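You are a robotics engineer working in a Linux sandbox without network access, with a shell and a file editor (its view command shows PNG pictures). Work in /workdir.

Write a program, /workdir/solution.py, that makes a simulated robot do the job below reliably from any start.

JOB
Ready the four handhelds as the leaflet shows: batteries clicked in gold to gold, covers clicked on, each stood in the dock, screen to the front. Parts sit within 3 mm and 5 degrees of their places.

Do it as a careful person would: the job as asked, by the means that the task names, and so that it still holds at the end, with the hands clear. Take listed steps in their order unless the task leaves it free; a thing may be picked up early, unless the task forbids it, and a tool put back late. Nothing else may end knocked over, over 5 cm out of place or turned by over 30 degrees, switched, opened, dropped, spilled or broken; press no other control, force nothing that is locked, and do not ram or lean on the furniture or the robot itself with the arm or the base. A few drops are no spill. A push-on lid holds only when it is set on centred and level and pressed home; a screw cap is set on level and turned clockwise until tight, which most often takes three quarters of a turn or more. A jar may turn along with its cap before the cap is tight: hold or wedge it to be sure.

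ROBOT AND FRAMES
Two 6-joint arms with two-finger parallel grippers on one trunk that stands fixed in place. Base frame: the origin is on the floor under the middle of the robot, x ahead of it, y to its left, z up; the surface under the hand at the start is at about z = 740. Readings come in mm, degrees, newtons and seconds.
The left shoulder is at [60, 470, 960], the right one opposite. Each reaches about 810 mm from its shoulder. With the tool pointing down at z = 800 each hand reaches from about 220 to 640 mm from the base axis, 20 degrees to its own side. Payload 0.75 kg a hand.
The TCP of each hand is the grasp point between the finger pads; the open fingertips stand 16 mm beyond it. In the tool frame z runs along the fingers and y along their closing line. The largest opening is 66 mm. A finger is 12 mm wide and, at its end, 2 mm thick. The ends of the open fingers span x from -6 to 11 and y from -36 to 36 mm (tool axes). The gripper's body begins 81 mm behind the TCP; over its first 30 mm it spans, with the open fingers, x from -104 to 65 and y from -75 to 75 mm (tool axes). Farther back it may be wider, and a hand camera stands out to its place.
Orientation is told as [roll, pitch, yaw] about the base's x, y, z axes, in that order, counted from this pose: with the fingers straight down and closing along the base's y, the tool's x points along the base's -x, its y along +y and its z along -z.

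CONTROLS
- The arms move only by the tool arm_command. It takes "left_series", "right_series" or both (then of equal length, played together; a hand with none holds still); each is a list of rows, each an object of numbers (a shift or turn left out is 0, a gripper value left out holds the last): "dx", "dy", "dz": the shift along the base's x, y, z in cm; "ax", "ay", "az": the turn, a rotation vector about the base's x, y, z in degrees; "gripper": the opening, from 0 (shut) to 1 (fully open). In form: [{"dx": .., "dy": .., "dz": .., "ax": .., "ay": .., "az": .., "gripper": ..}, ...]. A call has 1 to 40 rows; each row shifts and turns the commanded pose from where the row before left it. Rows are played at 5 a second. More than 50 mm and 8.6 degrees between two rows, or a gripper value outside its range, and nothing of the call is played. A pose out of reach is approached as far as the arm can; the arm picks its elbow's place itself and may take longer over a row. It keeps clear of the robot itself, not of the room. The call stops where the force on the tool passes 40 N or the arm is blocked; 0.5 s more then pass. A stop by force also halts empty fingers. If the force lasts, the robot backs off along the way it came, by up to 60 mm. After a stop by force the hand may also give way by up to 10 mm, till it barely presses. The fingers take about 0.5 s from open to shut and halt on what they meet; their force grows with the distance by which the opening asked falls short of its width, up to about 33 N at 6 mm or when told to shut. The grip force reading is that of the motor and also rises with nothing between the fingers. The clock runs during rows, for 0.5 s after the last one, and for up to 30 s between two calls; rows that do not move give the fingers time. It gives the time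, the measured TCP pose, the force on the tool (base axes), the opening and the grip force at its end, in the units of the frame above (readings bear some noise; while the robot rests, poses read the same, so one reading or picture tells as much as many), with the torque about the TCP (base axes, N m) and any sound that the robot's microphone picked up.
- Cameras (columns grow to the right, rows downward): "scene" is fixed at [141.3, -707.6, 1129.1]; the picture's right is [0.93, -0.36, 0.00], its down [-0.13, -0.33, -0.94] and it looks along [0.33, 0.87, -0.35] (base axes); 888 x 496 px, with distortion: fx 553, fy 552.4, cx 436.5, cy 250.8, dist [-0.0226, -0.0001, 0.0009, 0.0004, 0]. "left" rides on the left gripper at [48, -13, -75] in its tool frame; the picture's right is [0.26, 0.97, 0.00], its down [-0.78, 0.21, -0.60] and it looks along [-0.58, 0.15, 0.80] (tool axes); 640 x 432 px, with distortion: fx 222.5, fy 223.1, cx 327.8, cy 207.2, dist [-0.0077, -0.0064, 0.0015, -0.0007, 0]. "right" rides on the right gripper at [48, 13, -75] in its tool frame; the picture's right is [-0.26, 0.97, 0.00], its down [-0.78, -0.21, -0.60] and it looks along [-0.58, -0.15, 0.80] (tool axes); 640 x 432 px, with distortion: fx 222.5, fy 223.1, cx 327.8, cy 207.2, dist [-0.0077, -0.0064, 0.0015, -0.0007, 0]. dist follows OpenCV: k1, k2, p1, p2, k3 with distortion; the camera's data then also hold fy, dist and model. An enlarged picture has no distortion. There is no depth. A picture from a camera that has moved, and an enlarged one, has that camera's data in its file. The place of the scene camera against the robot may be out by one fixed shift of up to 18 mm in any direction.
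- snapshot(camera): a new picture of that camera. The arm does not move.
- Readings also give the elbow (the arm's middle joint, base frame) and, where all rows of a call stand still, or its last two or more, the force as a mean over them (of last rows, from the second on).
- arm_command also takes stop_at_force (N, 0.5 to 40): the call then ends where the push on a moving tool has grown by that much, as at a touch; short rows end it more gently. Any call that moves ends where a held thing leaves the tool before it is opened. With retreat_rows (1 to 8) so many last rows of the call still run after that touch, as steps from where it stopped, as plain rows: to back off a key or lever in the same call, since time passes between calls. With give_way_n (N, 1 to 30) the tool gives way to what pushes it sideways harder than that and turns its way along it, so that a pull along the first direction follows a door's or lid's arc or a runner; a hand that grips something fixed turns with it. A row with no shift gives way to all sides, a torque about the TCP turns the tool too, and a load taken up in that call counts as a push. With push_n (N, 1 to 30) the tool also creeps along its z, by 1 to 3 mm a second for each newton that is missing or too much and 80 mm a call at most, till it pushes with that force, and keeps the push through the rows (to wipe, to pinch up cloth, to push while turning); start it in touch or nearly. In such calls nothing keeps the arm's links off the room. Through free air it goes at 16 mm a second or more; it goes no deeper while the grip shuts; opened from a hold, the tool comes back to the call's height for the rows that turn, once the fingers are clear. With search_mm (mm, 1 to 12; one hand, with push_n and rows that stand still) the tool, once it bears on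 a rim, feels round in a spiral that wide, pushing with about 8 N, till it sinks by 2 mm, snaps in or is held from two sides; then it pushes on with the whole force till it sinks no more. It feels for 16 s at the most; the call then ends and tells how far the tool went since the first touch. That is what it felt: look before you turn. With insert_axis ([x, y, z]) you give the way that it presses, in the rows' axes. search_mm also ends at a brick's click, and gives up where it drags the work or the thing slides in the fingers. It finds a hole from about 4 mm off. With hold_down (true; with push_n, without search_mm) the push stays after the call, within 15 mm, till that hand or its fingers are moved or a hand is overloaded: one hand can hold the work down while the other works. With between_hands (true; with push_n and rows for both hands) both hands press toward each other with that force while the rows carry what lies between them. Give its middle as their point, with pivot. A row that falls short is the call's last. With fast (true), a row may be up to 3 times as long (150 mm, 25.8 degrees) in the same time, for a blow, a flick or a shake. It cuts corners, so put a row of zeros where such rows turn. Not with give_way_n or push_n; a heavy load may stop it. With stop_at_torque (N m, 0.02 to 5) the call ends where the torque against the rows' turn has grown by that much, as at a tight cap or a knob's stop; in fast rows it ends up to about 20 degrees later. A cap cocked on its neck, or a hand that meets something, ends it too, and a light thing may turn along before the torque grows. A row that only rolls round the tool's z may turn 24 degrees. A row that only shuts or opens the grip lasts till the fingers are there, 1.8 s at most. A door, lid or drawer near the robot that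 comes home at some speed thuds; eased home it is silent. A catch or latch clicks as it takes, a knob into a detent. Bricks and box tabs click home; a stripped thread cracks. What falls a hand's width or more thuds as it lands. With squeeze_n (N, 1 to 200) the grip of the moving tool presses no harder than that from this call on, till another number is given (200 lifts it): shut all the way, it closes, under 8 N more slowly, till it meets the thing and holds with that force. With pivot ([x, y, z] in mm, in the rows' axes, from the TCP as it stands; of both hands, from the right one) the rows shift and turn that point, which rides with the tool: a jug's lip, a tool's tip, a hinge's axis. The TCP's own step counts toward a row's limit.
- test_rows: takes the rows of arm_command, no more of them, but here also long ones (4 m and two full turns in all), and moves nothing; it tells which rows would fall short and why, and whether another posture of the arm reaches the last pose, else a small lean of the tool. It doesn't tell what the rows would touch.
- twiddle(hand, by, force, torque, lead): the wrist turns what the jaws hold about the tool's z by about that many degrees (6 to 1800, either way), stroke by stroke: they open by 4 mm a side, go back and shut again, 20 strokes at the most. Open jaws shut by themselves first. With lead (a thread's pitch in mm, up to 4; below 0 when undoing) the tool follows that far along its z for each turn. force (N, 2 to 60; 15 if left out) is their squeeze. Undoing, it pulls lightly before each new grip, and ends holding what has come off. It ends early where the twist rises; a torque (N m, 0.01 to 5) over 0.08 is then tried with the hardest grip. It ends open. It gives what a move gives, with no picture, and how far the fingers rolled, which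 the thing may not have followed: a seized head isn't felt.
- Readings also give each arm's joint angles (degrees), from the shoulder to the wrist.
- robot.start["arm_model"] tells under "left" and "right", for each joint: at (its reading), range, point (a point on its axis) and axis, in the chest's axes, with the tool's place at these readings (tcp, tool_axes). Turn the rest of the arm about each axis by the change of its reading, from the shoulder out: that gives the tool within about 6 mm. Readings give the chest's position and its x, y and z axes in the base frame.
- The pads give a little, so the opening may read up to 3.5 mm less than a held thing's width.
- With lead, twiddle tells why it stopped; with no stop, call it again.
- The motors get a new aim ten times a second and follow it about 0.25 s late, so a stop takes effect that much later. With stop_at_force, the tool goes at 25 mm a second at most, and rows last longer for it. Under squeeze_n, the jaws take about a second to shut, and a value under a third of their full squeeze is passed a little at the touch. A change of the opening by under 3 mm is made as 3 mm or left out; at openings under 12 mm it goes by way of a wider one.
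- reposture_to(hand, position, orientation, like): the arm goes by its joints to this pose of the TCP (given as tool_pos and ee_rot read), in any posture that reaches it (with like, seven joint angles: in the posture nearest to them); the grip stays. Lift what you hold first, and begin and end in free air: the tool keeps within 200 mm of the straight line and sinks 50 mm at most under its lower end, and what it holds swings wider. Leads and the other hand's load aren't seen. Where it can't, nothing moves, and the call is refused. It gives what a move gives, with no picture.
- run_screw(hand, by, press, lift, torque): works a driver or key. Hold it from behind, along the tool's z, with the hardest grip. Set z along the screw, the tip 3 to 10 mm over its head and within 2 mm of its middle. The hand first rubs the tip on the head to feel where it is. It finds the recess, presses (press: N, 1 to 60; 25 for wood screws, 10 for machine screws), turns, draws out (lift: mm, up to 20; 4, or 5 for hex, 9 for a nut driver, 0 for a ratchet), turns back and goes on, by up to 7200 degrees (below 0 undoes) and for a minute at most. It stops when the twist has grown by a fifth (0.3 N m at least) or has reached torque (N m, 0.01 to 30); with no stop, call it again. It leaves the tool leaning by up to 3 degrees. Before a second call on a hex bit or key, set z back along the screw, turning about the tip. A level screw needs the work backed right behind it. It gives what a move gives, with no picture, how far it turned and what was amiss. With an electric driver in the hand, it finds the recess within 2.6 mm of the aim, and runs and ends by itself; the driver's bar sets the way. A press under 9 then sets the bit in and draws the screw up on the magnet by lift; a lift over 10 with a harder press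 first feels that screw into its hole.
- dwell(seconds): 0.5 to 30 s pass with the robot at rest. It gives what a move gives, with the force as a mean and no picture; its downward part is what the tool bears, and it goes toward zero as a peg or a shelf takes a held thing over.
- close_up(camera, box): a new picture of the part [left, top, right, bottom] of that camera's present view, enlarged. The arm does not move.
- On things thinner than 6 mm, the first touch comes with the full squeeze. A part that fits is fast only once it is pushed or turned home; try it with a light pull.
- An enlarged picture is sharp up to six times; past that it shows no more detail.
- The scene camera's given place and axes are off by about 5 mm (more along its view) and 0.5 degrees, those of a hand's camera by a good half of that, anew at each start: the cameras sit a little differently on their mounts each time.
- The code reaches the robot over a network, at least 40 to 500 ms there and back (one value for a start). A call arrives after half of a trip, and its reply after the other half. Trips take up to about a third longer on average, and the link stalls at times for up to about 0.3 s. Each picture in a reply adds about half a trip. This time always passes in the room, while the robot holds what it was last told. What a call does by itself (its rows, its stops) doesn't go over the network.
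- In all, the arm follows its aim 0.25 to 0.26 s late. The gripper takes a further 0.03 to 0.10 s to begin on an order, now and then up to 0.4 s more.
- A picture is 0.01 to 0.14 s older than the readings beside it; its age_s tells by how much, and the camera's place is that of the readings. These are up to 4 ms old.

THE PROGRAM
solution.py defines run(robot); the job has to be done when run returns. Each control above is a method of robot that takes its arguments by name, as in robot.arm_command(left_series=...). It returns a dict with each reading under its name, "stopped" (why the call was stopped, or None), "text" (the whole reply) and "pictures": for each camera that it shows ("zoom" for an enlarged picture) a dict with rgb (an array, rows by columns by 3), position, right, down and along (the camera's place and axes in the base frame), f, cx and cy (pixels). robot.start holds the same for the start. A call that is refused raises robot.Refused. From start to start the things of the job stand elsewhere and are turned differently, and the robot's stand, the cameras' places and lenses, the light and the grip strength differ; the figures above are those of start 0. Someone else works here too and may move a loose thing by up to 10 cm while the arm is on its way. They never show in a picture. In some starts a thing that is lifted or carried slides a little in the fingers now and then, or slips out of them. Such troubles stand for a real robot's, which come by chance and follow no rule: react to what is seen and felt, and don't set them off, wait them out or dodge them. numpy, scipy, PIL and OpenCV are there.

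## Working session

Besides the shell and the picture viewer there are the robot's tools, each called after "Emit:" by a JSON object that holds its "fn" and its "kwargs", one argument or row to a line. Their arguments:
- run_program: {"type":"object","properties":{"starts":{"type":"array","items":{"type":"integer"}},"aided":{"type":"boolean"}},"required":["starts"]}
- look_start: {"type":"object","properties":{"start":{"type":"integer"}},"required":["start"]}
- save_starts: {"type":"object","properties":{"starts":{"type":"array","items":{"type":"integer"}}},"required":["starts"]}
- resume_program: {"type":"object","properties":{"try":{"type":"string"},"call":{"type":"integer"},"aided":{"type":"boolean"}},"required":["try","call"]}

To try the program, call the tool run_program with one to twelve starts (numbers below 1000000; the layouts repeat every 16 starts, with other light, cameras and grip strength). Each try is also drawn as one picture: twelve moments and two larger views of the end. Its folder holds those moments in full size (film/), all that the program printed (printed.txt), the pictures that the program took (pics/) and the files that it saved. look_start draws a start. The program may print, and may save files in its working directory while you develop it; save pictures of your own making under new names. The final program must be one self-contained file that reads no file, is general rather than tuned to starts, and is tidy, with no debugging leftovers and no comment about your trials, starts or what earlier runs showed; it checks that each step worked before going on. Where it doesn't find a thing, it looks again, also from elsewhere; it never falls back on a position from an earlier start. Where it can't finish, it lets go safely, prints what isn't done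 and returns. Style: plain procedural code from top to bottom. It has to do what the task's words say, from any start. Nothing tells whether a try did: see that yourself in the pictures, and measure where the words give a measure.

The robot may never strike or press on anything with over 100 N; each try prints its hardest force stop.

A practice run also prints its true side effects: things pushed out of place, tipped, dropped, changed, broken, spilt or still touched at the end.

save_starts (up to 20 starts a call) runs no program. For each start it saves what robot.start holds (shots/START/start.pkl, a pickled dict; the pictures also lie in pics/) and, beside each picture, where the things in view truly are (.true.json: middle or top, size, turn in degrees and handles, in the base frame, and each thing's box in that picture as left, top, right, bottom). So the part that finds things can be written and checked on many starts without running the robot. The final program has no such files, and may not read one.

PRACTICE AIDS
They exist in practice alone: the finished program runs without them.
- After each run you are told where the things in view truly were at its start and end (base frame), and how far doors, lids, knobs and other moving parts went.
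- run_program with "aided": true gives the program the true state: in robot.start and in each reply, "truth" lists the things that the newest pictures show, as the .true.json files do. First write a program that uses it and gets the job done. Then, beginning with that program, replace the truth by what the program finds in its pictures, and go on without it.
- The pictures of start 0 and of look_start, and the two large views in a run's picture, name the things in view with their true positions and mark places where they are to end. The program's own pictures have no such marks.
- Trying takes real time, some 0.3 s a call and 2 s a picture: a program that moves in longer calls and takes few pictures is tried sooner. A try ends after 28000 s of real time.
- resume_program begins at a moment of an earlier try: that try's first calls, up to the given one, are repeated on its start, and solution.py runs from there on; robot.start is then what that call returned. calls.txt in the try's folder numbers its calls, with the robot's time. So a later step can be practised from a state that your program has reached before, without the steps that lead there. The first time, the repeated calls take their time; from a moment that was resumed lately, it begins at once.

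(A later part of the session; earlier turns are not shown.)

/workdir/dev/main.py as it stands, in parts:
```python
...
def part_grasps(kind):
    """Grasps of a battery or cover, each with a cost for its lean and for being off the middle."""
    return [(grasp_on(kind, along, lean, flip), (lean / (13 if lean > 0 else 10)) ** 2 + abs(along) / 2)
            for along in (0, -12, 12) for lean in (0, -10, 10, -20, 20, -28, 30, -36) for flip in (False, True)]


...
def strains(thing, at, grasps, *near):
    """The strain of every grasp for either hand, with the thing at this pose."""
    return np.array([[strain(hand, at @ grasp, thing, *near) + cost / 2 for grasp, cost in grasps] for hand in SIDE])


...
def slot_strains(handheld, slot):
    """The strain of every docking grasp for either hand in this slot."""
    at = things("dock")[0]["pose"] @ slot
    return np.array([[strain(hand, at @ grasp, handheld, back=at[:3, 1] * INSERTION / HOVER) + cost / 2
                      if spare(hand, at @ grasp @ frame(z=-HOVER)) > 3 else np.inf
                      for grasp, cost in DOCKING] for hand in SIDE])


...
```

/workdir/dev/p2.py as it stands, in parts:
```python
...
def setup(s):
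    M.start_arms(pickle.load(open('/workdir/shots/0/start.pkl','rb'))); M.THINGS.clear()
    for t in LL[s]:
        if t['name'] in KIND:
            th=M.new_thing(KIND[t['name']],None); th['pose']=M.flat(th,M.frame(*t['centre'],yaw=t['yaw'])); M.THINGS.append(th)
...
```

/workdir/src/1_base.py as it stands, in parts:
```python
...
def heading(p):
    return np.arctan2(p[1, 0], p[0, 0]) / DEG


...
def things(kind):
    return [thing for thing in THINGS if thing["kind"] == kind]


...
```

```bash
cd /workdir; cat src/4_survey.py src/5_plan.py
```

```text
# ---------------------------------------------------------------- looking the table over

SURVEY_BOX = [60, 0, 580, 310]
SURVEY = [(270, 500, 1000, 0, 0, 0), (450, 500, 990, 0, 0, -30), (430, 330, 970, 0, 15, -75), (300, 300, 930, -20, 0, 35),
          (270, 130, 980, 0, 0, 0), (430, 110, 960, 0, -30, -10), (330, 40, 930, 0, -25, -150)]
SECOND_SURVEY = [(360, 620, 960, 0, 0, 20), (540, 540, 960, 0, -25, 0), (540, 300, 980, 0, -35, 0), (420, 220, 930, 0, 0, 90),
                 (340, 90, 900, 0, 0, 0), (360, 200, 910, 0, 0, -100), (350, 420, 910, 0, 0, -140)]
COUNT = {"dock": 1, "handheld": 4, "battery": 4, "cover": 4}
LEVEL = spread_of(7, 7, 2, 0.7, 0.7, 6)
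ANYHOW = spread_of(8, 8, 10, 14, 14, 8)


def take_views(robot, poses):
    views = []
    for hand, s in SIDE.items():
        park(robot, OTHER[hand])
        set_grip(robot, hand, OPEN)
        for x, y, z, roll, pitch, yaw in poses:
            tool = frame(x, s * y, z, s * roll, pitch, s * yaw) @ DOWN
            while clearance(apply(tool, hand_points(OPEN)), obstacles()) < 30:
                tool = raised(tool, 15)
            travel(robot, hand, tool)
            views.append(look(robot, hand, SURVEY_BOX))
    return views


def lacking(kind):
    """How many of the kind are neither found loose nor known to be fitted."""
    return COUNT[kind] - sum(kind in [thing["kind"]] + thing["parts"] for thing in THINGS)


def postures(kind, at, stage):
    """The ways in which a thing may lie at this place; handhelds have at most so many parts as the stage says."""
    if kind == "handheld":
        forms = [(frame(), PARTS[:count]) for count in range(stage + 1)] + [(OVER, PARTS)] * (stage == len(PARTS))
    else:
        forms = [(frame(), [])]
    return [new_thing(kind, at @ turn @ face, parts) for face, parts in forms
            for turn in (frame(), HALF_TURN)[:1 if kind == "cover" else 2]]


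def sighting_of(view, thing, fit):
    return {"thing": thing, "local": inv(view["camera"]) @ fit["pose"], "info": fit["info"], "merit": fit["merit"]}


def gather(views, radius):
    """Makes one thing of the sightings that lie within the radius of a better one."""
    THINGS.clear()
    for view, sighting in sorted([(v, s) for v in views for s in v["sightings"]], key=lambda pair: -pair[1]["merit"]):
        kind = sighting["thing"]["kind"]
        seen = flat(sighting["thing"], view["camera"] @ sighting["local"])
        near = [thing for thing in things(kind) if distance(thing["pose"], seen) < radius]
        if not near:
            THINGS.append(new_thing(kind, seen))
        sighting["thing"] = (near or THINGS[-1:])[0]
        if angle(sighting["thing"]["pose"], seen) > 90:
            sighting["local"] = sighting["local"] @ HALF_TURN


def calibrate_roughly(views):
    """A first calibration of the arms, by the small things that show in several views."""
    for hand in SIDE:
        calibrate_mount(hand, [view for view in views if view["hand"] == hand])
    for view in views:
        update_view(view)
        view["sightings"] = []
        for kind in ["handheld"] + PARTS:
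            for guess in candidates(view, kind, TABLE + SIZE[kind][2]):
                thing, fit = max(((thing, locate(view, thing, thing["pose"], spread_of(6, 6, 10, 2.5, 2.5, 6)))
                                  for thing in postures(kind, guess, 0)), key=lambda pair: pair[1]["merit"])
                view["sightings"] += [sighting_of(view, thing, fit)] if fit["good"] else []
    for radius in (0, 35, 25):
        gather(views, radius)
        calibrate_arms(views)


def is_new(thing):
    """Whether one of its kind is lacking and nothing that is known fills its middle."""
    known = [other for other in THINGS if thing["slot"] is None or other["kind"] != "dock"]
    boxes = [box for other in known for box in boxes_of(other)]
    return lacking(thing["kind"]) > 0 and gap_between(thing["pose"][None, :3, 3], boxes) > 0


def accept(views, supposed):
    """Tries the supposed things on all views and keeps those that are borne out best."""
    trials = [(thing, [locate(view, thing, thing["pose"], spread_of(3, 3, 2, 0.5, 0.5, 1.5)) for view in views])
              for thing in supposed if is_new(thing)]
    for thing, fits in sorted(trials, key=lambda trial: -sum(fit["merit"] for fit in trial[1])):
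        best = max(fits, key=lambda fit: fit["merit"])
        if best["merit"] > 30 and is_new(thing):
            THINGS.append(thing)
            thing["pose"] = best["pose"] if thing["on"] or thing["slot"] is not None else flat(thing, best["pose"])
            for view, fit in zip(views, fits):
                view["sightings"] += [sighting_of(view, thing, fit)] if fit["good"] else []


def suppose(views, kind, stage, lift, spread):
    """Things that fit the patches of the kind's colour which nothing known accounts for."""
    found = []
    for view in views:
        for guess in candidates(view, kind, TABLE + SIZE[kind][2] + lift):
            for thing in filter(is_new, postures(kind, guess, stage)):
                fit = locate(view, thing, raised(flat(thing, thing["pose"]), lift), spread * (1 + (kind == "dock")))
                found += [(fit["merit"], dict(thing, pose=fit["pose"]))] if fit["good"] else []
    supposed = []
    for _, thing in sorted(found, key=lambda pair: -pair[0]):
        if not any(distance(thing["pose"], other["pose"]) < 5 and angle(thing["pose"], other["pose"]) < 8
                   and thing["parts"] == other["parts"] for other in supposed):
            supposed.append(thing)
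    return supposed[:12]


def find_things(views, expected):
    """Looks for each thing where it is expected, then level on the table, then askew or on top of another."""
    stage = max([0] + [len(thing["parts"]) for thing in expected])
    THINGS.clear()
    for view in views:
        view["sightings"] = []
    for kind in COUNT:
        accept(views, [thing for thing in expected if thing["kind"] == kind and thing["slot"] is None])
        if kind == "handheld" and stage == len(PARTS):
            accept(views, [new_thing(kind, dock["pose"] @ slot, PARTS, k)
                           for dock in things("dock") for k, slot in enumerate(SLOTS)])
        if lacking(kind):
            accept(views, suppose(views, kind, stage, 0, LEVEL))
    for kind in ["handheld"] + PARTS:
        if lacking(kind) and THINGS:
            supposed = suppose(views, kind, stage, 10, ANYHOW) + suppose(views, kind, stage, 24, ANYHOW)
            for thing in supposed:
                thing["on"] = min(THINGS, key=lambda other: gap_between(thing["pose"][None, :3, 3], boxes_of(other)))
            accept(views, supposed)


def survey(robot, first=False):
    """Finds all things afresh, from further places too if one is lacking."""
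    views = take_views(robot, SURVEY)
    if first:
        calibrate_roughly(views)
    expected = [other for thing in THINGS for other in (postures(thing["kind"], thing["pose"], 0) if first else [thing])]
    find_things(views, expected)
    if any(lacking(kind) for kind in COUNT):
        views += take_views(robot, SECOND_SURVEY)
        find_things(views, expected)
    if first:
        calibrate_arms(views)


# ---------------------------------------------------------------- planning grasps

HOVER = 45.0
TIP_DEPTH = {"battery": 1.0, "cover": -2.0, "handheld": -3.5}     # lowest fingertip, from the thing's middle


def opening_for(thing):
    return min(OPEN, SIZE[thing["kind"]][0] + 20)


def grasp_on(kind, along, lean, flip):
    """The tool in the thing's frame, closing across its width; a positive lean lifts the camera over it."""
    tool = frame(0, along, yaw=-90 if flip else 90) @ frame(pitch=lean) @ DOWN @ frame(-3, 0, -11)
    return raised(tool, TIP_DEPTH[kind] - apply(tool, finger_sections(0, 1)[0])[:, 2].min())


def part_grasps(kind):
    """Grasps of a battery or cover, each with a cost for its lean and for being off the middle."""
    return [(grasp_on(kind, along, lean, flip), (lean / (13 if lean > 0 else 10)) ** 2 + abs(along) / 2)
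            for along in (0, -12, 12) for lean in (0, -10, 10, -20, 20, -28, 30, -36) for flip in (False, True)]


def strain(hand, tool, thing, *near, back=UP):
    """A cost for having the open hand there: for joints near their limits and for tight gaps."""
    room = min(spare(hand, tool), spare(hand, shifted(tool, back * HOVER)) + 3)
    if room < 6:
        return np.inf
    points = apply(tool, hand_points(opening_for(thing)))
    fingers, body = points[:-len(BODY)], points[-len(BODY):]
    finger_gap, body_gap = clearance(fingers, obstacles(thing, *near)), clearance(body, obstacles(thing))
    if finger_gap < 2 or body_gap < 5:
        return np.inf
    return (max(0, 24 - room) ** 2 / 40 + max(0, 6 - finger_gap) + max(0, 20 - body_gap) / 3
            + max(0, 5 - clearance(body, leaflet_zone())) / 4)


def strains(thing, at, grasps, *near):
    """The strain of every grasp for either hand, with the thing at this pose."""
    return np.array([[strain(hand, at @ grasp, thing, *near) + cost / 2 for grasp, cost in grasps] for hand in SIDE])


def cheapest(costs, grasps):
    row, column = np.unravel_index(costs.argmin(), costs.shape)
    return costs[row, column], list(SIDE)[row], grasps[column][0]


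def seats(kind):
    return [SEAT[kind], SEAT[kind] @ HALF_TURN] if kind == "cover" else [SEAT[kind]]


def rests(kind, handheld):
    """Where a part can lie crosswise on a handheld, to be taken up afresh."""
    top = [raised(SEAT[part], SIZE[part][2] / 2) for part in handheld["parts"]] or [frame(0, -48, 10)]
    return [raised(top[-1], SIZE[kind][2] / 2) @ frame(yaw=turn) for turn in (-90, 90)]


def needing(kind):
    return [handheld for handheld in things("handheld") if handheld["parts"] == PARTS[:PARTS.index(kind)]]


def plan_part(kind):
    """The next move of a part, as hand, grasp, part, handheld and the place on it: its seat or a rest on the way."""
    grasps, parts, needy = part_grasps(kind), things(kind), needing(kind)
    takes = [strains(part, part["pose"], grasps, part["on"]) for part in parts]
    puts = [[(strains(parts[0], handheld["pose"] @ seat, grasps, handheld), handheld, seat) for seat in seats(kind)]
            for handheld in needy]
    stops = [(strains(parts[0], handheld["pose"] @ rest, grasps, handheld), handheld, rest)
             for handheld in things("handheld") for rest in rests(kind, handheld)
             if not any(part["on"] is handheld for part in parts)]
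    moves = {}
    for (i, part), j in product(enumerate(parts), range(len(needy))):
        options = []
        for put, handheld, seat in puts[j]:
            cost, hand, grasp = cheapest(takes[i] + put, grasps)
            options.append((cost, (hand, grasp, part, handheld, seat)))
            for stop, other, rest in stops:
                cost, hand, grasp = cheapest(takes[i] + stop, grasps)
                cost += (0.5 * (stop + put).min() + 6 + 6 * (kind not in other["parts"]) + 50 * (other is handheld)
                         + 200 * bool(part["on"]))
                options.append((cost, (hand, grasp, part, other, rest)))
        moves[i, j] = min(options, key=lambda option: option[0])
    count = min(len(parts), len(needy))
    pairs = min((list(zip(some, others)) for some in permutations(range(len(parts)), count)
                 for others in combinations(range(len(needy)), count)),
                key=lambda pairs: sum(min(moves[pair][0], 1000) for pair in pairs))
    cost, move = min((moves[pair] for pair in pairs), key=lambda option: option[0] - 100 * bool(option[1][2]["on"]))
    return move if np.isfinite(cost) else None


def is_free(thing, at, margin):
    return gap_between(box_points(at, SIZE[thing["kind"]], 15), obstacles(thing)) > margin


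def fingertips_on(kind, grasp):
    """The pose of a grasp, raised until the shut fingertips stand on the part's top."""
    return raised(grasp, SIZE[kind][2] / 2 - TIP_DEPTH[kind])


def plan_drag(kind):
    """A part that cannot be grasped, and how a hand's shut fingertips can slide it to where it can."""
    grasps, options = part_grasps(kind), []
    for part, hand in product(things(kind), SIDE):
        if np.isfinite(strains(part, part["pose"], grasps, part["on"]).min()):
            continue
        inward = (shoulder(hand) - part["pose"][:3, 3]) * [1, 1, 0]
        facing = frame(*part["pose"][:3, 3], yaw=np.arctan2(inward[1], inward[0]) / DEG + 90)
        touches = [facing @ fingertips_on(kind, grasp) for grasp, _ in grasps[:len(grasps) // 3]]
        touch = min(touches, key=lambda tool: strain(hand, tool, part))
        for length, turn in product((50, 80, 120), (0, 30, -30, 60, -60, 90, -90, 135, -135, 180)):
            shift = rot([0, 0, turn * DEG]) @ unit(inward) * length
            cost = strain(hand, touch, part) + strain(hand, shifted(touch, shift), part) + length / 20
            if np.isfinite(cost) and all(is_free(part, shifted(part["pose"], shift * share), 20 * share - 5)
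                                         for share in (0.25, 0.5, 0.75, 1)):
                cost += strains(part, flat(part, shifted(part["pose"], shift)), grasps).min()
                options.append((cost, (hand, part, inv(part["pose"]) @ touch, shift)))
    cost, drag = min(options, key=lambda option: option[0], default=(np.inf, None))
    return drag if np.isfinite(cost) else None


def free_spots(thing, near):
    """Poses on the table that leave room around the thing, with its present face up; the nearest come first."""
    now = flat(thing, near)
    places = [frame(x, y, now[2, 3]) for x in range(270, 571, 25) for y in range(-550, 551, 25)] + [pose(np.eye(3), now[:3, 3])]
    for place, turn in sorted(product(places, range(-180, 180, 30)),
                              key=lambda spot: distance(spot[0], now) + abs(spot[1]) / 2):
        at = place @ frame(yaw=turn) @ pose(now[:3, :3], [0, 0, 0])
        if is_free(thing, at, 22):
            yield at


def handheld_grasps(alongs, leans, flips):
    """Grasps of a handheld from its back and from its screen, each with a cost."""
    return [(face @ grasp_on("handheld", along, lean, flip), (lean / 14) ** 2 + abs(along - alongs[0]) / 5)
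            for face in (frame(), OVER) for along in alongs for lean in leans for flip in flips]


LIFTING = handheld_grasps((0, -15), (0, -12, 12, -24, 24, 34), (False, True))
DOCKING = handheld_grasps((48,), (0, -10, -20, -30), (True,))     # near the upper end, with the camera above it
INSERTION = 62.0


def face_of(grasp):
    """1 for a grasp from the back, -1 for one from the screen."""
    return -np.sign(grasp[2, 2])


def slot_strains(handheld, slot):
    """The strain of every docking grasp for either hand in this slot."""
    at = things("dock")[0]["pose"] @ slot
    return np.array([[strain(hand, at @ grasp, handheld, back=at[:3, 1] * INSERTION / HOVER) + cost / 2
                      if spare(hand, at @ grasp @ frame(z=-HOVER)) > 3 else np.inf
                      for grasp, cost in DOCKING] for hand in SIDE])


def plan_meeting(giver, given, taken, handheld):
    """Where a handheld can pass from one grasp to another, upright between the hands."""
    s, options = SIDE[giver], []
    for x, y, z, turn, tilt, roll in product((330, 390), (0, -50, 50), (915, 960), (0, -15, 15), (0, 15, 30), (0, -45, 45)):
        at = frame(x, y, z, yaw=turn) @ frame(roll=90 + s * tilt) @ frame(pitch=180 * (s * face_of(given) > 0))
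        at = at @ frame(yaw=roll)
        tools = [(hand, at @ grasp @ frame(z=-gap)) for hand, grasp in ((giver, given), (OTHER[giver], taken))
                 for gap in (0, 70)]
        room = min(spare(hand, tool) for hand, tool in tools)
        options.append((max(0, 26 - room) + (z - 915 + abs(roll) + abs(y) / 2 + abs(turn)) / 25, room, at, tools))
    for _, room, at, tools in sorted(options, key=lambda option: option[0]):
        if room > 10 and all(clearance(apply(tool, hand_points(OPEN)), obstacles(handheld)) > 22 for _, tool in tools):
            return at
    raise Mishap("the hands cannot meet")


def ways_to_dock(handheld, at, puts):
    """From this pose to each slot: the cost, the hand and grasp that pick up and, if another, the grasp that docks."""
    direct, lifts, ways = strains(handheld, at, DOCKING, handheld["on"]), strains(handheld, at, LIFTING, handheld["on"]), []
    underside = np.array([0 if face_of(grasp) * at[2, 2] < 0 else np.inf for grasp, _ in DOCKING])
    for slot, put in puts.items():
        ways.append((*cheapest(direct + put, DOCKING), None, handheld, slot))
        for hand, lift, take in zip(SIDE, lifts, put[::-1] + underside):
            ways.append((lift.min() + take.min() + 5, hand, LIFTING[lift.argmin()][0], DOCKING[take.argmin()][0],
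                         handheld, slot))
    return ways


def undocked():
    return [handheld for handheld in things("handheld") if handheld["parts"] == PARTS and handheld["slot"] is None]


def plan_handheld():
    """The next move of a handheld: hand, grasp, the other hand's grasp, handheld, and a slot or a spot on the way."""
    taken = [handheld["slot"] for handheld in things("handheld")]
    puts = {k: slot_strains(undocked()[0], slot) for k, slot in enumerate(SLOTS) if k not in taken}
    ways = [way for handheld in undocked() for way in ways_to_dock(handheld, handheld["pose"], puts)]
    if min(way[0] for way in ways) > 30:
        for handheld in undocked():
            lifts = strains(handheld, handheld["pose"], LIFTING, handheld["on"])
            for spot in islice(free_spots(handheld, pose(handheld["pose"][:3, :3], [330, 0, 0])), 0, 600, 7):
                cost, hand, grasp = cheapest(lifts + strains(handheld, spot, LIFTING), LIFTING)
                if cost < 30:
                    cost += min(way[0] for way in ways_to_dock(handheld, spot, puts)) + 15
                    ways.append((cost, hand, grasp, None, handheld, spot))
    cost, *way = min(ways, key=lambda way: way[0])
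    if not np.isfinite(cost):
        raise Mishap("no handheld can be brought to the dock")
    return way
```

```bash
cd /workdir; cat src/6_steps.py; cat dev/harness.py dev/wrap_full.py dev/p2.py dev/build.py dev/tr.sh dev/sub.py
```

```text
# ---------------------------------------------------------------- handling things

ON_TABLE = spread_of(5, 5, 3, 0.7, 0.7, 4)
NEARLY = spread_of(2, 2, 1.5, 0.5, 0.5, 1.5)
IN_FINGERS = spread_of(1.5, 3, 2.5, 5, 2, 2)
FROM_AFAR = spread_of(7, 7, 7, 2.5, 2.5, 2.5)      # for a thing that was last seen in another posture of the arms
RIM = {"battery": 5.0, "cover": 9.0}               # how far above its seat a part rests that has missed it
AIMS = [(0, 0), (0, 0), (0.7, 0.7), (-0.7, -0.7), (0.7, -0.7), (-0.7, 0.7), (0, 0)]


def see(view, thing, spread):
    """Corrects the thing's pose from the view; tells whether it was found."""
    fit = locate(view, thing, thing["pose"], spread)
    if not fit["good"]:
        fit = locate(view, thing, thing["pose"], spread * 2.5)
    if fit["good"]:
        thing["pose"] = fit["pose"]
        for hand, arm in ARMS.items():
            if arm["held"] is thing:
                arm["grasp"] = inv(thing["pose"]) @ tool_now(hand)
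    return fit["good"]


def inspect(robot, hand, thing=None, spread=None):
    """Looks at what the hand holds and at another thing, and corrects their poses."""
    sought = [pair for pair in ((ARMS[hand]["held"], IN_FINGERS), (thing, spread)) if pair[0]]
    view = look_at(robot, hand, *[boxes_of(thing)[0] for thing, _ in sought])
    for thing, spread in sought:
        if not see(view, thing, spread):
            raise Mishap(f"the {thing['kind']} is not where it was")


def reach(robot, hand, goal, back, gap):
    if not approach(robot, hand, goal, back, gap):
        raise Mishap(f"something is in the way of the {hand} hand")


def holds(hand, thing):
    return abs(ARMS[hand]["width"] - SIZE[thing["kind"]][0] + 1) < 4


def close_on(robot, hand, thing):
    set_grip(robot, hand, 0)
    if not holds(hand, thing):
        set_grip(robot, hand, opening_for(thing))
        raise Mishap(f"the {hand} hand did not get hold of the {thing['kind']}")
    ARMS[hand].update(held=thing, grasp=inv(thing["pose"]) @ tool_now(hand))


def pick(robot, hand, thing, grasp):
    park(robot, OTHER[hand])
    set_grip(robot, hand, opening_for(thing))
    travel(robot, hand, raised(thing["pose"] @ grasp, HOVER))
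    for spread, gap in ((ON_TABLE, 22), (NEARLY, 0)):
        inspect(robot, hand, thing, spread)
        reach(robot, hand, thing["pose"] @ grasp, UP, gap)
    close_on(robot, hand, thing)
    thing.update(on=None, origin=thing["pose"])
    back_off(robot, hand, UP * 35)
    inspect(robot, hand)


def let_go(robot, hand, back):
    """Eases the push, opens and draws back."""
    arm = ARMS[hand]
    back_off(robot, hand, np.zeros(3))
    thing, arm["held"] = arm["held"], None
    set_grip(robot, hand, opening_for(thing))
    back_off(robot, hand, back * HOVER)


def lower(robot, hand, at):
    """Lowers what the hand holds until it rests; tells whether that is at this pose."""
    ARMS[hand]["clicked"] = False
    goal = at @ ARMS[hand]["grasp"]
    if approach(robot, hand, goal, UP, 2):
        press(robot, hand, UP, 6)
    return offset_from(hand, goal, UP)[0] < 4


def set_down(robot, hand, spots):
    """Lays what the hand holds on the first of the spots that it reaches and finds empty."""
    arm = ARMS[hand]
    thing = arm["held"]
    for spot in islice((spot for spot in spots if strain(hand, spot @ arm["grasp"], thing) < 12), 4):
        travel(robot, hand, raised(spot @ arm["grasp"], HOVER))
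        if lower(robot, hand, spot):
            let_go(robot, hand, UP)
            thing["pose"] = flat(thing, thing["pose"])
            return
        back_off(robot, hand, UP * HOVER)
    raise Mishap(f"there is no place to lay the {thing['kind']} down")


def touch(robot, hand, goal, force):
    """Presses down with the shut fingertips."""
    set_grip(robot, hand, 0)
    approach(robot, hand, goal, UP, 2)
    press(robot, hand, UP, force)


def drag(robot, hand, part, tool, shift):
    park(robot, OTHER[hand])
    set_grip(robot, hand, OPEN)
    travel(robot, hand, raised(part["pose"] @ tool, HOVER))
    inspect(robot, hand, part, ON_TABLE)
    ARMS[hand]["clicked"] = False
    touch(robot, hand, part["pose"] @ tool, 7)
    push(robot, hand, shift)
    part.update(pose=flat(part, shifted(part["pose"], shift)), on=None)
    back_off(robot, hand, UP * HOVER)
    set_grip(robot, hand, OPEN)
    inspect(robot, hand, part, ON_TABLE * 2)


def bring(robot, hand, handheld, place, gap):
    """Brings the held part over a place on the handheld, to within the gap; gives the tool's pose at the place."""
    for spread, left in ((ON_TABLE, 10), (NEARLY, 0)):
        inspect(robot, hand, handheld, spread)
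        goal = handheld["pose"] @ place @ ARMS[hand]["grasp"]
        if spare(hand, goal) < 1:
            raise Mishap(f"the {hand} hand cannot reach the handheld")
        approach(robot, hand, goal, UP, gap + left, stride=6)
    return goal


def fit_part(robot, hand, part, handheld, seat):
    """Lowers the part into its seat, anew if it lands on the rim, and presses it until it clicks."""
    arm, kind = ARMS[hand], part["kind"]
    arm["clicked"] = False
    for x, y in AIMS:
        goal = bring(robot, hand, handheld, seat @ frame(x, y), RIM[kind] + 2)
        press(robot, hand, UP, 9)
        if arm["clicked"] or offset_from(hand, goal, UP)[0] < RIM[kind] / 2:
            break
        back_off(robot, hand, UP * 32)
    else:
        raise Mishap(f"the {kind} does not go into its seat")
    press(robot, hand, UP, 30)
    part["on"] = handheld
    if arm["clicked"]:
        fitted(part)
    let_go(robot, hand, UP)
    if not arm["clicked"]:
        inspect(robot, hand, part, ON_TABLE)
        attitude = pose(arm["grasp"][:3, :3], [0, 0, SIZE[kind][2] / 2])
        touch(robot, hand, part["pose"] @ attitude @ frame(-3, 0, -16), 33)
        if arm["clicked"]:
            fitted(part)
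        back_off(robot, hand, UP * HOVER)
        set_grip(robot, hand, OPEN)
    inspect(robot, hand, handheld, ON_TABLE)


def fitted(part):
    forget(part)
    part["on"]["parts"].append(part["kind"])


def move_part(robot, kind):
    """Takes one part a step further: into its seat, to a rest on the way there, or to where it can be grasped."""
    move = plan_part(kind)
    if not move:
        pull = plan_drag(kind)
        if not pull:
            raise Mishap(f"no {kind} can be brought to a handheld")
        return drag(robot, *pull)
    hand, grasp, part, handheld, place = move
    pick(robot, hand, part, grasp)
    travel(robot, hand, raised(handheld["pose"] @ place @ ARMS[hand]["grasp"], 42))
    if any(angle(place, seat) < 1 for seat in seats(kind)):
        fit_part(robot, hand, part, handheld, place)
    else:
        bring(robot, hand, handheld, place, 3)
        lower(robot, hand, handheld["pose"] @ place)
        part["on"] = handheld
        let_go(robot, hand, UP)


def hand_over(robot, giver, grasp):
    """The other hand takes the handheld by this grasp."""
    taker, handheld = OTHER[giver], ARMS[giver]["held"]
    travel(robot, giver, plan_meeting(giver, ARMS[giver]["grasp"], grasp, handheld) @ ARMS[giver]["grasp"])
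    set_grip(robot, taker, OPEN)
    travel(robot, taker, handheld["pose"] @ grasp @ frame(z=-68))
    for spread, gap in ((FROM_AFAR, 36), (NEARLY, 0)):
        inspect(robot, taker, handheld, spread)
        goal = handheld["pose"] @ grasp
        reach(robot, taker, goal, -goal[:3, 2], gap)
    close_on(robot, taker, handheld)
    let_go(robot, giver, -tool_now(giver)[:3, 2])
    park(robot, giver)
    inspect(robot, taker)


def stands_in(handheld, slot, shift, turn):
    place = things("dock")[0]["pose"] @ SLOTS[slot]
    return distance(handheld["pose"], place) < shift and angle(handheld["pose"], place) < turn


def dock(robot, hand, slot):
    """Slides the held handheld down the rear wall of a cup, against which it then leans."""
    arm, handheld, base = ARMS[hand], ARMS[hand]["held"], things("dock")[0]
    place = SLOTS[slot] @ frame(0, -74, 1.8, roll=-2.5) @ frame(0, 74)
    up = (base["pose"] @ SLOTS[slot])[:3, 1]
    travel(robot, hand, shifted(base["pose"] @ place @ arm["grasp"], up * (INSERTION + 10)))
    arm["clicked"] = False
    for _ in range(4):
        for spread, gap in ((FROM_AFAR, 46), (NEARLY, 2)):
            inspect(robot, hand, base, spread)
            approach(robot, hand, base["pose"] @ place @ arm["grasp"], up, gap, stride=8)
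        press(robot, hand, up, 6)
        inspect(robot, hand, base, NEARLY)
        if stands_in(handheld, slot, 5, 7):
            break
        back_off(robot, hand, up * (INSERTION + 5 - offset_from(hand, base["pose"] @ place @ arm["grasp"], up)[0]))
    else:
        raise Mishap("the handheld does not go into the dock")
    handheld["slot"] = slot
    let_go(robot, hand, -tool_now(hand)[:3, 2])
    handheld["pose"] = base["pose"] @ SLOTS[slot]
    view = look_at(robot, hand, boxes_of(handheld)[0], boxes_of(base)[1 + slot])
    if not (see(view, base, NEARLY) and see(view, handheld, NEARLY * 2) and stands_in(handheld, slot, 4, 5)):
        raise Mishap("the handheld does not stand properly in the dock")


def move_handheld(robot):
    """Takes one handheld a step further: into the dock, or to a spot from which it can be docked."""
    hand, grasp, other_grasp, handheld, target = plan_handheld()
    pick(robot, hand, handheld, grasp)
    if other_grasp is not None:
        hand_over(robot, hand, other_grasp)
        hand = OTHER[hand]
    if isinstance(target, int):
        dock(robot, hand, target)
    else:
        set_down(robot, hand, [target])


# ---------------------------------------------------------------- the job

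def withdraw(robot):
    """Gets both hands clear, and lays down what they still hold."""
    for hand, arm in sorted(ARMS.items(), key=lambda item: bool(item[1]["held"])):
        if arm["held"]:
            set_grip(robot, hand, 0)
        if arm["held"] and not holds(hand, arm["held"]):
            arm["held"] = None
        thing = arm["held"]
        if not thing:
            if clearance(apply(tool_now(hand), moving_points(hand)), obstacles()) < 25:
                back_off(robot, hand, -tool_now(hand)[:3, 2] * HOVER)
            park(robot, hand)
            continue
        if clearance(apply(tool_now(hand), moving_points(hand)), obstacles(thing)) < 15:
            back_off(robot, hand, (thing["pose"][:3, 1] if thing["pose"][2, 1] > 0.8 else UP) * HOVER)
        face = pose(thing["origin"][:3, :3], thing["origin"][:3, 3])
        set_down(robot, hand, free_spots(thing, face if face[2, 2] * face_of(arm["grasp"]) > 0 else face @ OVER))


def work(robot):
    """Goes on with the job for as long as there is something to be done."""
    for kind in PARTS:
        while things(kind) and needing(kind):
            move_part(robot, kind)
    while undocked() and things("dock"):
        move_handheld(robot)


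def docked():
    return sum(handheld["slot"] is not None for handheld in things("handheld"))


def run(robot):
    start_arms(robot.start)
    calibrated = False
    for _ in range(ROUNDS):
        try:
            withdraw(robot) if calibrated else None
            survey(robot, first=not calibrated)
            calibrated = True
            if docked() == COUNT["handheld"]:
                break
            work(robot)
        except Mishap as mishap:
            print(f"Looking the table over again: {mishap}.")
    for hand in SIDE:
        park(robot, hand)


ROUNDS = 6
"""development harness: logs calls, checkpoints state"""
import sys,pickle,copy,time,os,traceback
sys.path.insert(0,'/workdir/dev')
import numpy as np, cv2
import main as M
np.set_printoptions(precision=1,suppress=True,linewidth=220)
class Logged:
    def __init__(s,robot,n=0):
        s.robot=robot; s.start=robot.start; s.Refused=robot.Refused; s.log=[('start',{},strip(robot.start))]; s.n=n; s.truth=robot.start.get('truth'); s.last=robot.start; s.truths=[]
    def __getattr__(s,name):
        def call(**kw):
            r=getattr(s.robot,name)(**kw); s.n+=1; s.log.append((name,kw,strip(r)))
            if r.get('truth'): s.truth=r['truth']; s.truths.append((s.n,s.truth))
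            if 'left_tool_pos' in r: s.last=r
            extra=[l for l in r['text'].split('\n') if not l.startswith(('time','left_','right_','chest','left joints','right joints'))]
            if name!='close_up' and (extra or r.get('stopped')): print('   >>',s.n,r.get('stopped'),extra)
            return r
        return call
    def save(s): pickle.dump(s.log,open('log.pkl','wb'))
def strip(r):
    r=dict(r); r['pictures']={k:{a:b for a,b in p.items() if a!='rgb'} for k,p in (r.get('pictures') or {}).items()}; return r
def load(folder):
    import glob
    log=pickle.load(open(folder+'/log.pkl','rb'))
    files=sorted(glob.glob(folder+'/pics/*_zoom.png'),key=lambda f:int(os.path.basename(f).split('_')[0])); k=len(files)-sum(x[0]=='close_up' for x in log)
    for name,kw,r in log:
        if name=='close_up': r['pictures']['zoom']['file']=files[k]; k+=1
    return log
def with_rgb(p): return dict(p,rgb=cv2.imread(p['file'])[...,::-1])
def draw(view,thing,at,img,col=(0,255,0),boxes=None,scale=1):
    model,own=M.model_of(thing)
    i,p,o=M.facing_edges(view,model,at,(boxes or [])+[(at@a,s) for a,s in own]); px=M.project(view,p)
    for (u,v),f in zip(px,M.lookup(view['free'],px)):
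        if f: cv2.circle(img,(int(((u+.5)*scale-.5)*8),int(((v+.5)*scale-.5)*8)),8,col,-1,cv2.LINE_AA,3)
def rpy(T):
    from scipy.spatial.transform import Rotation
    return Rotation.from_matrix(T[:3,:3]).as_euler('xyz',degrees=True)
def show(T): return '%s %s'%(T[:3,3],rpy(T))

# ---- tracing
OUT=None; ROBOT=None; FITS=[]
def say(*a):
    import builtins; builtins.print(*a,file=OUT,flush=True)
    if str(a[0]).startswith('Looking'): MISHAPS.append('%d:%s'%(ROBOT.n,a[0][30:]))
MISHAPS=[]
def true_of(thing):
    NAME={'handheld':'handheld','battery':'battery','cover':'battery cover','dock':'charging dock'}
    c=[x for n,tr in ROBOT.truths[::-1][:14] for x in tr if x['name']==NAME[thing['kind']] and np.linalg.norm(np.array(x['centre'])-thing['pose'][:3,3])<40][:1]
    if not c: return ''
    c=min(c,key=lambda x:np.linalg.norm(np.array(x['centre'])-thing['pose'][:3,3])); return 'true %s yaw %s tilt %s'%(c['centre'],c['yaw'],c['tilt'])
def trace(robot):
    global OUT,ROBOT
    OUT=open('trace.txt','w'); ROBOT=robot; M.print=say; globals()['print']=say
    see0=M.see; look0=M.look
    def look(robot,hand,box):
        v=look0(robot,hand,box); v['n']=sum(x[0]=='close_up' for x in robot.log)-1; v['call']=robot.n; return v
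    M.look=look
    def see(view,thing,spread,*a,**k):
        g=thing['pose']; last=[]; loc0=M.locate
        snap=copy.deepcopy((M.ARMS,M.THINGS,thing))
        def loc(*a,**k): f=loc0(*a,**k); last.append(f); return f
        M.locate=loc
        try: ok=see0(view,thing,spread,*a,**k)
        finally: M.locate=loc0
        d=M.inv(g)@last[-1]['pose']
        say('  see #%d'%view['call'],thing['kind'],thing['parts'],' '.join('%d/%.2f'%(f['count'],f['share']) for f in last),'moved',show(d),'at',show(thing['pose']),true_of(thing))
        FITS.append(dict(view={k:v for k,v in view.items() if k not in('image','free','sightings')},snap=snap,spread=spread,pose=last[-1]['pose'],ok=ok)); return ok
    M.see=see
    app0=M.approach
    def app(robot,hand,goal,back,gaps,*a,**k):
        r=app0(robot,hand,goal,back,gaps,*a,**k); say('  approach @%d'%robot.n,gaps,r,M.difference(M.tool_now(hand),M.shifted(goal,back*gaps))/np.repeat([1,M.DEG],3),'F',M.ARMS[hand]['force']); LAST[0]=goal; return r
    M.approach=app
    LAST=[None]; press0=M.press
    def press(robot,hand,back,force):
        press0(robot,hand,back,force); say('  press @%d'%robot.n,force,M.tool_now(hand)[:3,3]-LAST[0][:3,3],'F',M.ARMS[hand]['force'],M.ARMS[hand]['clicked'])
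    M.press=press
    find0=M.find_things
    def find(*a):
        t0=time.process_time(); find0(*a); say('found in %.0fs'%(time.process_time()-t0),[M.lacking(k) for k in M.COUNT])
        for t in M.THINGS: say('   ',t['kind'],t['parts'],t['slot'],bool(t['on']),show(t['pose']),true_of(t))
    M.find_things=find
    st0=M.stands_in
    def st(h,slot,*a):
        r=st0(h,slot,*a); say('  stands',r,show(M.inv(M.things('dock')[0]['pose']@M.SLOTS[slot])@h['pose'])); return r
    M.stands_in=st
    for name in ('move_part','move_handheld','pick','fit_part','drag','hand_over','dock','withdraw','survey','set_down'):
        if hasattr(M,name): wrap(name)
def wrap(name):
    f=getattr(M,name)
    def g(robot,*a,**k):
        say('%s @%d t=%.0f'%(name,robot.n,robot.last['time']),*[x if isinstance(x,str) else x['kind']+str(x['pose'][:3,3]) if isinstance(x,dict) else show(x) if np.shape(x)==(4,4) else '' for x in a])
        if name in('move_part','move_handheld','withdraw'): pickle.dump((M.ARMS,M.THINGS),open('state%d.pkl'%robot.n,'wb'))
        return f(robot,*a,**k)
    setattr(M,name,g)
def restore(robot,folder,n):
    A,T=pickle.load(open('/workdir/%s/state%d.pkl'%(folder,n),'rb')); M.ARMS.update(A); M.THINGS[:]=T; robot.n=n
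    if 'left_tool_pos' not in robot.last: robot.last=dict(robot.last,time=0)
def finish(robot):
    robot.save(); pickle.dump(FITS,open('fits.pkl','wb'))
import sys; sys.path.insert(0,'/workdir/dev')
from harness import *
import harness as H
def run(robot):
    robot=Logged(robot); trace(robot)
    try: M.run(robot); print('docked',M.docked(),'calls',robot.n,'mishaps',H.MISHAPS)
    except Exception: say(traceback.format_exc()); print('failed',robot.n)
    finally: finish(robot)
from harness import *
LL=pickle.load(open('/workdir/dev/layouts.pkl','rb'))
KIND={'handheld':'handheld','battery':'battery','battery cover':'cover','charging dock':'dock'}
def setup(s):
    M.start_arms(pickle.load(open('/workdir/shots/0/start.pkl','rb'))); M.THINGS.clear()
    for t in LL[s]:
        if t['name'] in KIND:
            th=M.new_thing(KIND[t['name']],None); th['pose']=M.flat(th,M.frame(*t['centre'],yaw=t['yaw'])); M.THINGS.append(th)
def lean(g): return np.degrees(np.arcsin(g[2,0]))
def play(out):
    for kind in ('battery','cover'):
        while M.things(kind) and len(out)<40:
            mv=M.plan_part(kind)
            if not mv:
                d=M.plan_drag(kind)
                if not d: out.append('STUCK'); return
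                out.append('drag%s'%d[3][:2].round()); d[1]['pose']=M.shifted(d[1]['pose'],d[3]); continue
            hand,g,part,hh,place=mv
            seat=abs(place[0,0])>.5
            out.append('%s%s%+.0f'%(hand[0].upper(),'' if seat else '*',lean(g)))
            if seat: hh['parts'].append(kind); M.forget(part)
            else: part['pose']=hh['pose']@place; part['on']=hh
        out.append('|')
    while M.undocked() and len(out)<50:
        try:
            hand,g,g2,hh,t=M.plan_handheld()
            if g2 is not None: M.plan_meeting(hand,g,g2,hh)
        except M.Mishap as e: out.append('STUCK '+str(e)); return
        if isinstance(t,int): out.append('%s%+.0f%s>%d'%(hand[0].upper(),lean(g),'' if g2 is None else 'h%+.0f'%lean(g2),t)); hh['slot']=t; hh['pose']=M.things('dock')[0]['pose']@M.SLOTS[t]
        else: out.append('%s*%s'%(hand[0].upper(),t[:2,3].round())); hh['pose']=t
if __name__=='__main__':
  for s in map(int,sys.argv[1:]):
    setup(s); out=[]; t0=time.time(); play(out); print(s,*out,'%.0fs'%(time.time()-t0),flush=True)
import glob
src=''.join(open(f).read() for f in sorted(glob.glob('/workdir/src/[0-9]_*.py'))).rstrip()+'\n'
open('/workdir/dev/main.py','w').write(src); print(len(src.split('\n')),'lines')
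#!/bin/bash
# compact trace: tr.sh folder pattern
grep -E "${2:-.}" $1/trace.txt | sed 's/np.float64//g; s/  */ /g; s/\(\.[0-9]\)[0-9]\{3,\}/\1/g' | cut -c1-${3:-200}
def sub(f,a,b):
    f='/workdir/'+f; s=open(f).read(); assert s.count(a)==1,(f,a,s.count(a)); open(f,'w').write(s.replace(a,b))
```

```bash
cd /workdir/dev; python3 build.py; cat > p3.py <<'E'
from p2 import *
for s in range(16):
    setup(s)
    d=M.things('dock')[0]
    print(s,'dock',d['pose'][:2,3],'%.0f'%M.heading(d['pose']),'HH',*['%s/%.0f'%(h['pose'][:2,3].round(),M.heading(h['pose'])) for h in M.things('handheld')])
    for kind in M.PARTS:
        print('    ',kind,*['%s/%.0f:%.0f'%(p['pose'][:2,3].round(),M.heading(p['pose']),M.strains(p,p['pose'],M.part_grasps(kind)).min()) for p in M.things(kind)])
    h=M.things('handheld')[0]
    print('     slots',*['%s:%s'%((d['pose']@sl)[:2,3].round(),M.slot_strains(h,sl).reshape(2,2,-1).min(2).round().ravel()) for sl in M.SLOTS])
E
python3 p3.py
```

```text
1469 lines
0 dock [588. 170.] 107 HH [389. 276.]/-90 [365. 189.]/-98 [373.  78.]/-81 [351. -26.]/-80
     battery [681. 438.]/-147:14 [568. 600.]/7:0 [402. 398.]/-84:0 [356. 622.]/168:0
     cover [ 340. -123.]/48:2 [ 356. -265.]/-53:2 [ 504. -151.]/-159:3 [ 598. -190.]/-91:5
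     slots [615.  40.]:[inf inf  7. inf] [589. 124.]:[ 3. inf inf inf] [563. 208.]:[ 1. inf inf inf] [538. 293.]:[ 1. inf inf inf]
1 dock [492. -13.] -98 HH [283. 168.]/-82 [268.  69.]/-97 [267. -26.]/-99 [ 310. -139.]/-91
     battery [468. 310.]/-147:0 [244. 254.]/115:3 [284. 331.]/124:1 [274. 429.]/-49:1
     cover [ 229. -252.]/-73:8 [ 252. -338.]/-74:4 [ 348. -226.]/-89:2 [ 487. -328.]/40:2
     slots [523. 116.]:[inf  0. inf inf] [510.  29.]:[inf  0. inf inf] [498. -58.]:[inf  3. inf  0.] [ 486. -145.]:[inf inf inf  0.]
2 dock [557.  74.] -105 HH [312. 230.]/-82 [296. 121.]/-97 [316.  12.]/-88 [313. -87.]/-75
     battery [335. 373.]/-39:0 [454. 377.]/-169:0 [546. 374.]/61:0 [374. 520.]/91:0
     cover [ 298. -198.]/151:3 [ 415. -373.]/-97:2 [ 532. -185.]/-54:2 [ 392. -266.]/-100:2
     slots [603. 198.]:[inf  0. inf inf] [580. 113.]:[inf  0. inf inf] [558.  28.]:[inf  0. inf inf] [535. -57.]:[inf  3. inf  2.]
3 dock [534.  -3.] -93 HH [306. 141.]/-61 [339.  21.]/-96 [322. -69.]/-87 [ 354. -158.]/87
     battery [283. 270.]/81:0 [345. 492.]/-159:0 [559. 463.]/93:0 [429. 273.]/137:0
     cover [ 269. -293.]/106:3 [ 340. -395.]/-75:2 [ 522. -251.]/-77:2 [ 431. -325.]/-84:2
     slots [553. 128.]:[inf  0. inf inf] [549.  40.]:[inf  0. inf inf] [544. -48.]:[inf inf inf  0.] [ 539. -135.]:[inf inf inf  0.]
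4 dock [507.  63.] -77 HH [291. 213.]/-91 [277. 121.]/-83 [291.  37.]/-88 [ 281. -106.]/-86
     battery [285. 326.]/-128:1 [463. 433.]/-112:0 [512. 310.]/67:0 [244. 508.]/144:7
     cover [ 273. -211.]/-87:2 [ 397. -365.]/-116:2 [ 414. -188.]/-113:2 [ 389. -285.]/-90:2
     slots [489. 194.]:[inf  0. inf inf] [509. 109.]:[inf  0. inf inf] [529.  23.]:[inf  4. inf  1.] [549. -63.]:[inf inf inf  0.]
5 dock [560.   0.] -86 HH [359. 168.]/-88 [304.  86.]/-86 [313. -15.]/-106 [ 320. -112.]/-94
     battery [407. 264.]/-5:0 [544. 346.]/-151:0 [289. 343.]/77:0 [391. 497.]/-179:0
     cover [ 278. -249.]/-70:3 [ 335. -364.]/-99:2 [ 432. -207.]/-164:2 [ 434. -355.]/-75:2
     slots [563. 133.]:[inf  0. inf inf] [569.  45.]:[inf  1. inf inf] [575. -43.]:[inf inf inf  1.] [ 581. -131.]:[inf inf inf  0.]
6 dock [544.  43.] -103 HH [329. 202.]/-112 [305.  56.]/-89 [348. -35.]/-91 [ 346. -112.]/-91
     battery [256. 326.]/13:inf [421. 497.]/-75:0 [633. 302.]/84:5 [369. 329.]/-180:0
     cover [ 283. -225.]/94:2 [ 312. -324.]/-75:2 [ 377. -218.]/-94:2 [ 478. -209.]/-56:2
     slots [586. 169.]:[inf  0. inf inf] [566.  83.]:[inf  0. inf inf] [546.  -3.]:[inf  1. inf inf] [526. -88.]:[inf inf inf  0.]
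7 dock [536.   6.] -103 HH [299. 143.]/-85 [325.  11.]/-95 [317. -70.]/-90 [ 328. -156.]/-96
     battery [526. 388.]/-149:0 [299. 361.]/27:1 [438. 264.]/129:0 [322. 213.]/83:2
     cover [ 300. -296.]/-99:2 [ 316. -422.]/-63:2 [ 560. -255.]/-96:2 [ 555. -391.]/-91:2
     slots [578. 132.]:[inf  0. inf inf] [558.  46.]:[inf  0. inf inf] [538. -40.]:[inf  2. inf  3.] [ 518. -125.]:[inf inf inf  0.]
8 dock [475.  -6.] -95 HH [299. 232.]/-97 [272.  91.]/-70 [312. -35.]/-88 [ 264. -143.]/-87
     battery [316. 324.]/-142:0 [205. 376.]/37:inf [516. 252.]/-174:0 [409. 533.]/56:0
     cover [ 242. -241.]/-91:4 [ 265. -356.]/-100:3 [ 416. -252.]/-101:2 [ 391. -364.]/-114:2
     slots [499. 124.]:[inf  0. inf inf] [491.  37.]:[inf  0. inf  6.] [483. -51.]:[inf  3. inf  0.] [ 476. -139.]:[inf inf inf  0.]
9 dock [513. -15.] -83 HH [318. 117.]/-101 [343.  23.]/-88 [307. -63.]/-99 [ 303. -180.]/-101
     battery [255. 221.]/172:inf [369. 221.]/167:0 [514. 273.]/-63:0 [380. 355.]/99:0
     cover [ 302. -280.]/83:2 [ 282. -401.]/-56:3 [ 556. -276.]/-164:3 [ 510. -433.]/-85:2
     slots [509. 118.]:[inf  0. inf inf] [520.  30.]:[inf  1. inf  2.] [531. -57.]:[inf inf inf  0.] [ 541. -145.]:[inf inf inf  0.]
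10 dock [517. -97.] -84 HH [308.  69.]/-88 [350. -38.]/-81 [ 351. -133.]/-88 [ 298. -214.]/-85
     battery [384. 371.]/3:0 [617. 251.]/-15:inf [433. 176.]/-137:0 [271. 200.]/156:4
     cover [ 289. -296.]/-102:2 [ 322. -388.]/-107:2 [ 570. -354.]/-79:4 [ 471. -484.]/-105:2
     slots [515.  36.]:[inf  1. inf  2.] [525. -52.]:[inf inf inf  0.] [ 534. -139.]:[inf inf inf  0.] [ 543. -227.]:[inf inf inf  0.]
11 dock [539.   2.] -103 HH [337. 159.]/-91 [326.  79.]/-89 [305. -32.]/-82 [ 352. -118.]/-90
     battery [387. 519.]/-71:0 [359. 377.]/-90:0 [487. 345.]/139:0 [456. 261.]/25:0
     cover [ 307. -229.]/-83:2 [ 279. -359.]/-98:2 [ 455. -252.]/-78:2 [ 371. -343.]/39:2
     slots [581. 128.]:[inf  0. inf inf] [561.  42.]:[inf  0. inf inf] [541. -44.]:[inf  3. inf  2.] [ 521. -129.]:[inf inf inf  0.]
12 dock [643. 102.] -102 HH [432. 270.]/-80 [450. 170.]/-80 [428.  69.]/-90 [411. -49.]/-114
     battery [460. 608.]/71:0 [360. 589.]/50:0 [675. 344.]/-107:5 [558. 417.]/23:0
     cover [ 419. -161.]/-94:2 [ 428. -270.]/-110:2 [ 643. -180.]/38:inf [ 622. -276.]/-66:4
     slots [682. 229.]:[inf  1. inf inf] [664. 142.]:[inf  0. inf inf] [646.  56.]:[inf  2. inf inf] [628. -30.]:[inf inf inf inf]
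13 dock [593. -52.] -94 HH [377. 164.]/-93 [392.  33.]/91 [396. -72.]/-89 [ 375. -183.]/-73
     battery [406. 411.]/-113:0 [323. 402.]/-155:0 [386. 246.]/170:0 [618. 336.]/-3:4
     cover [ 329. -302.]/-15:2 [ 382. -438.]/-83:2 [ 524. -287.]/-85:2 [ 595. -394.]/-112:2
     slots [614.  79.]:[inf  1. inf inf] [608.  -9.]:[inf inf inf inf] [602. -97.]:[inf inf inf  0.] [ 596. -185.]:[inf inf inf  0.]
14 dock [485.  69.] -91 HH [321. 301.]/-121 [302. 140.]/-104 [335.  12.]/-95 [321. -67.]/-90
     battery [364. 463.]/-118:0 [280. 476.]/24:2 [591. 326.]/162:14 [483. 387.]/16:0
     cover [ 250. -160.]/49:5 [ 395. -367.]/-90:2 [ 474. -249.]/-80:2 [ 372. -279.]/-93:2
     slots [500. 201.]:[inf  0. inf inf] [498. 113.]:[inf  0. inf inf] [497.  25.]:[inf  0. inf  3.] [495. -63.]:[inf  8. inf  0.]
15 dock [490. -78.] -86 HH [331. 121.]/-98 [311.  27.]/-92 [299. -62.]/-82 [ 262. -178.]/-87
     battery [475. 175.]/-43:0 [303. 390.]/138:0 [299. 277.]/14:0 [622. 292.]/-178:6
     cover [ 261. -278.]/-99:3 [ 231. -397.]/130:11 [ 358. -311.]/118:2 [ 478. -402.]/-79:2
     slots [493.  55.]:[inf  0. inf  4.] [499. -33.]:[inf  5. inf  0.] [ 505. -121.]:[inf inf inf  0.] [ 511. -209.]:[inf inf inf  0.]
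```

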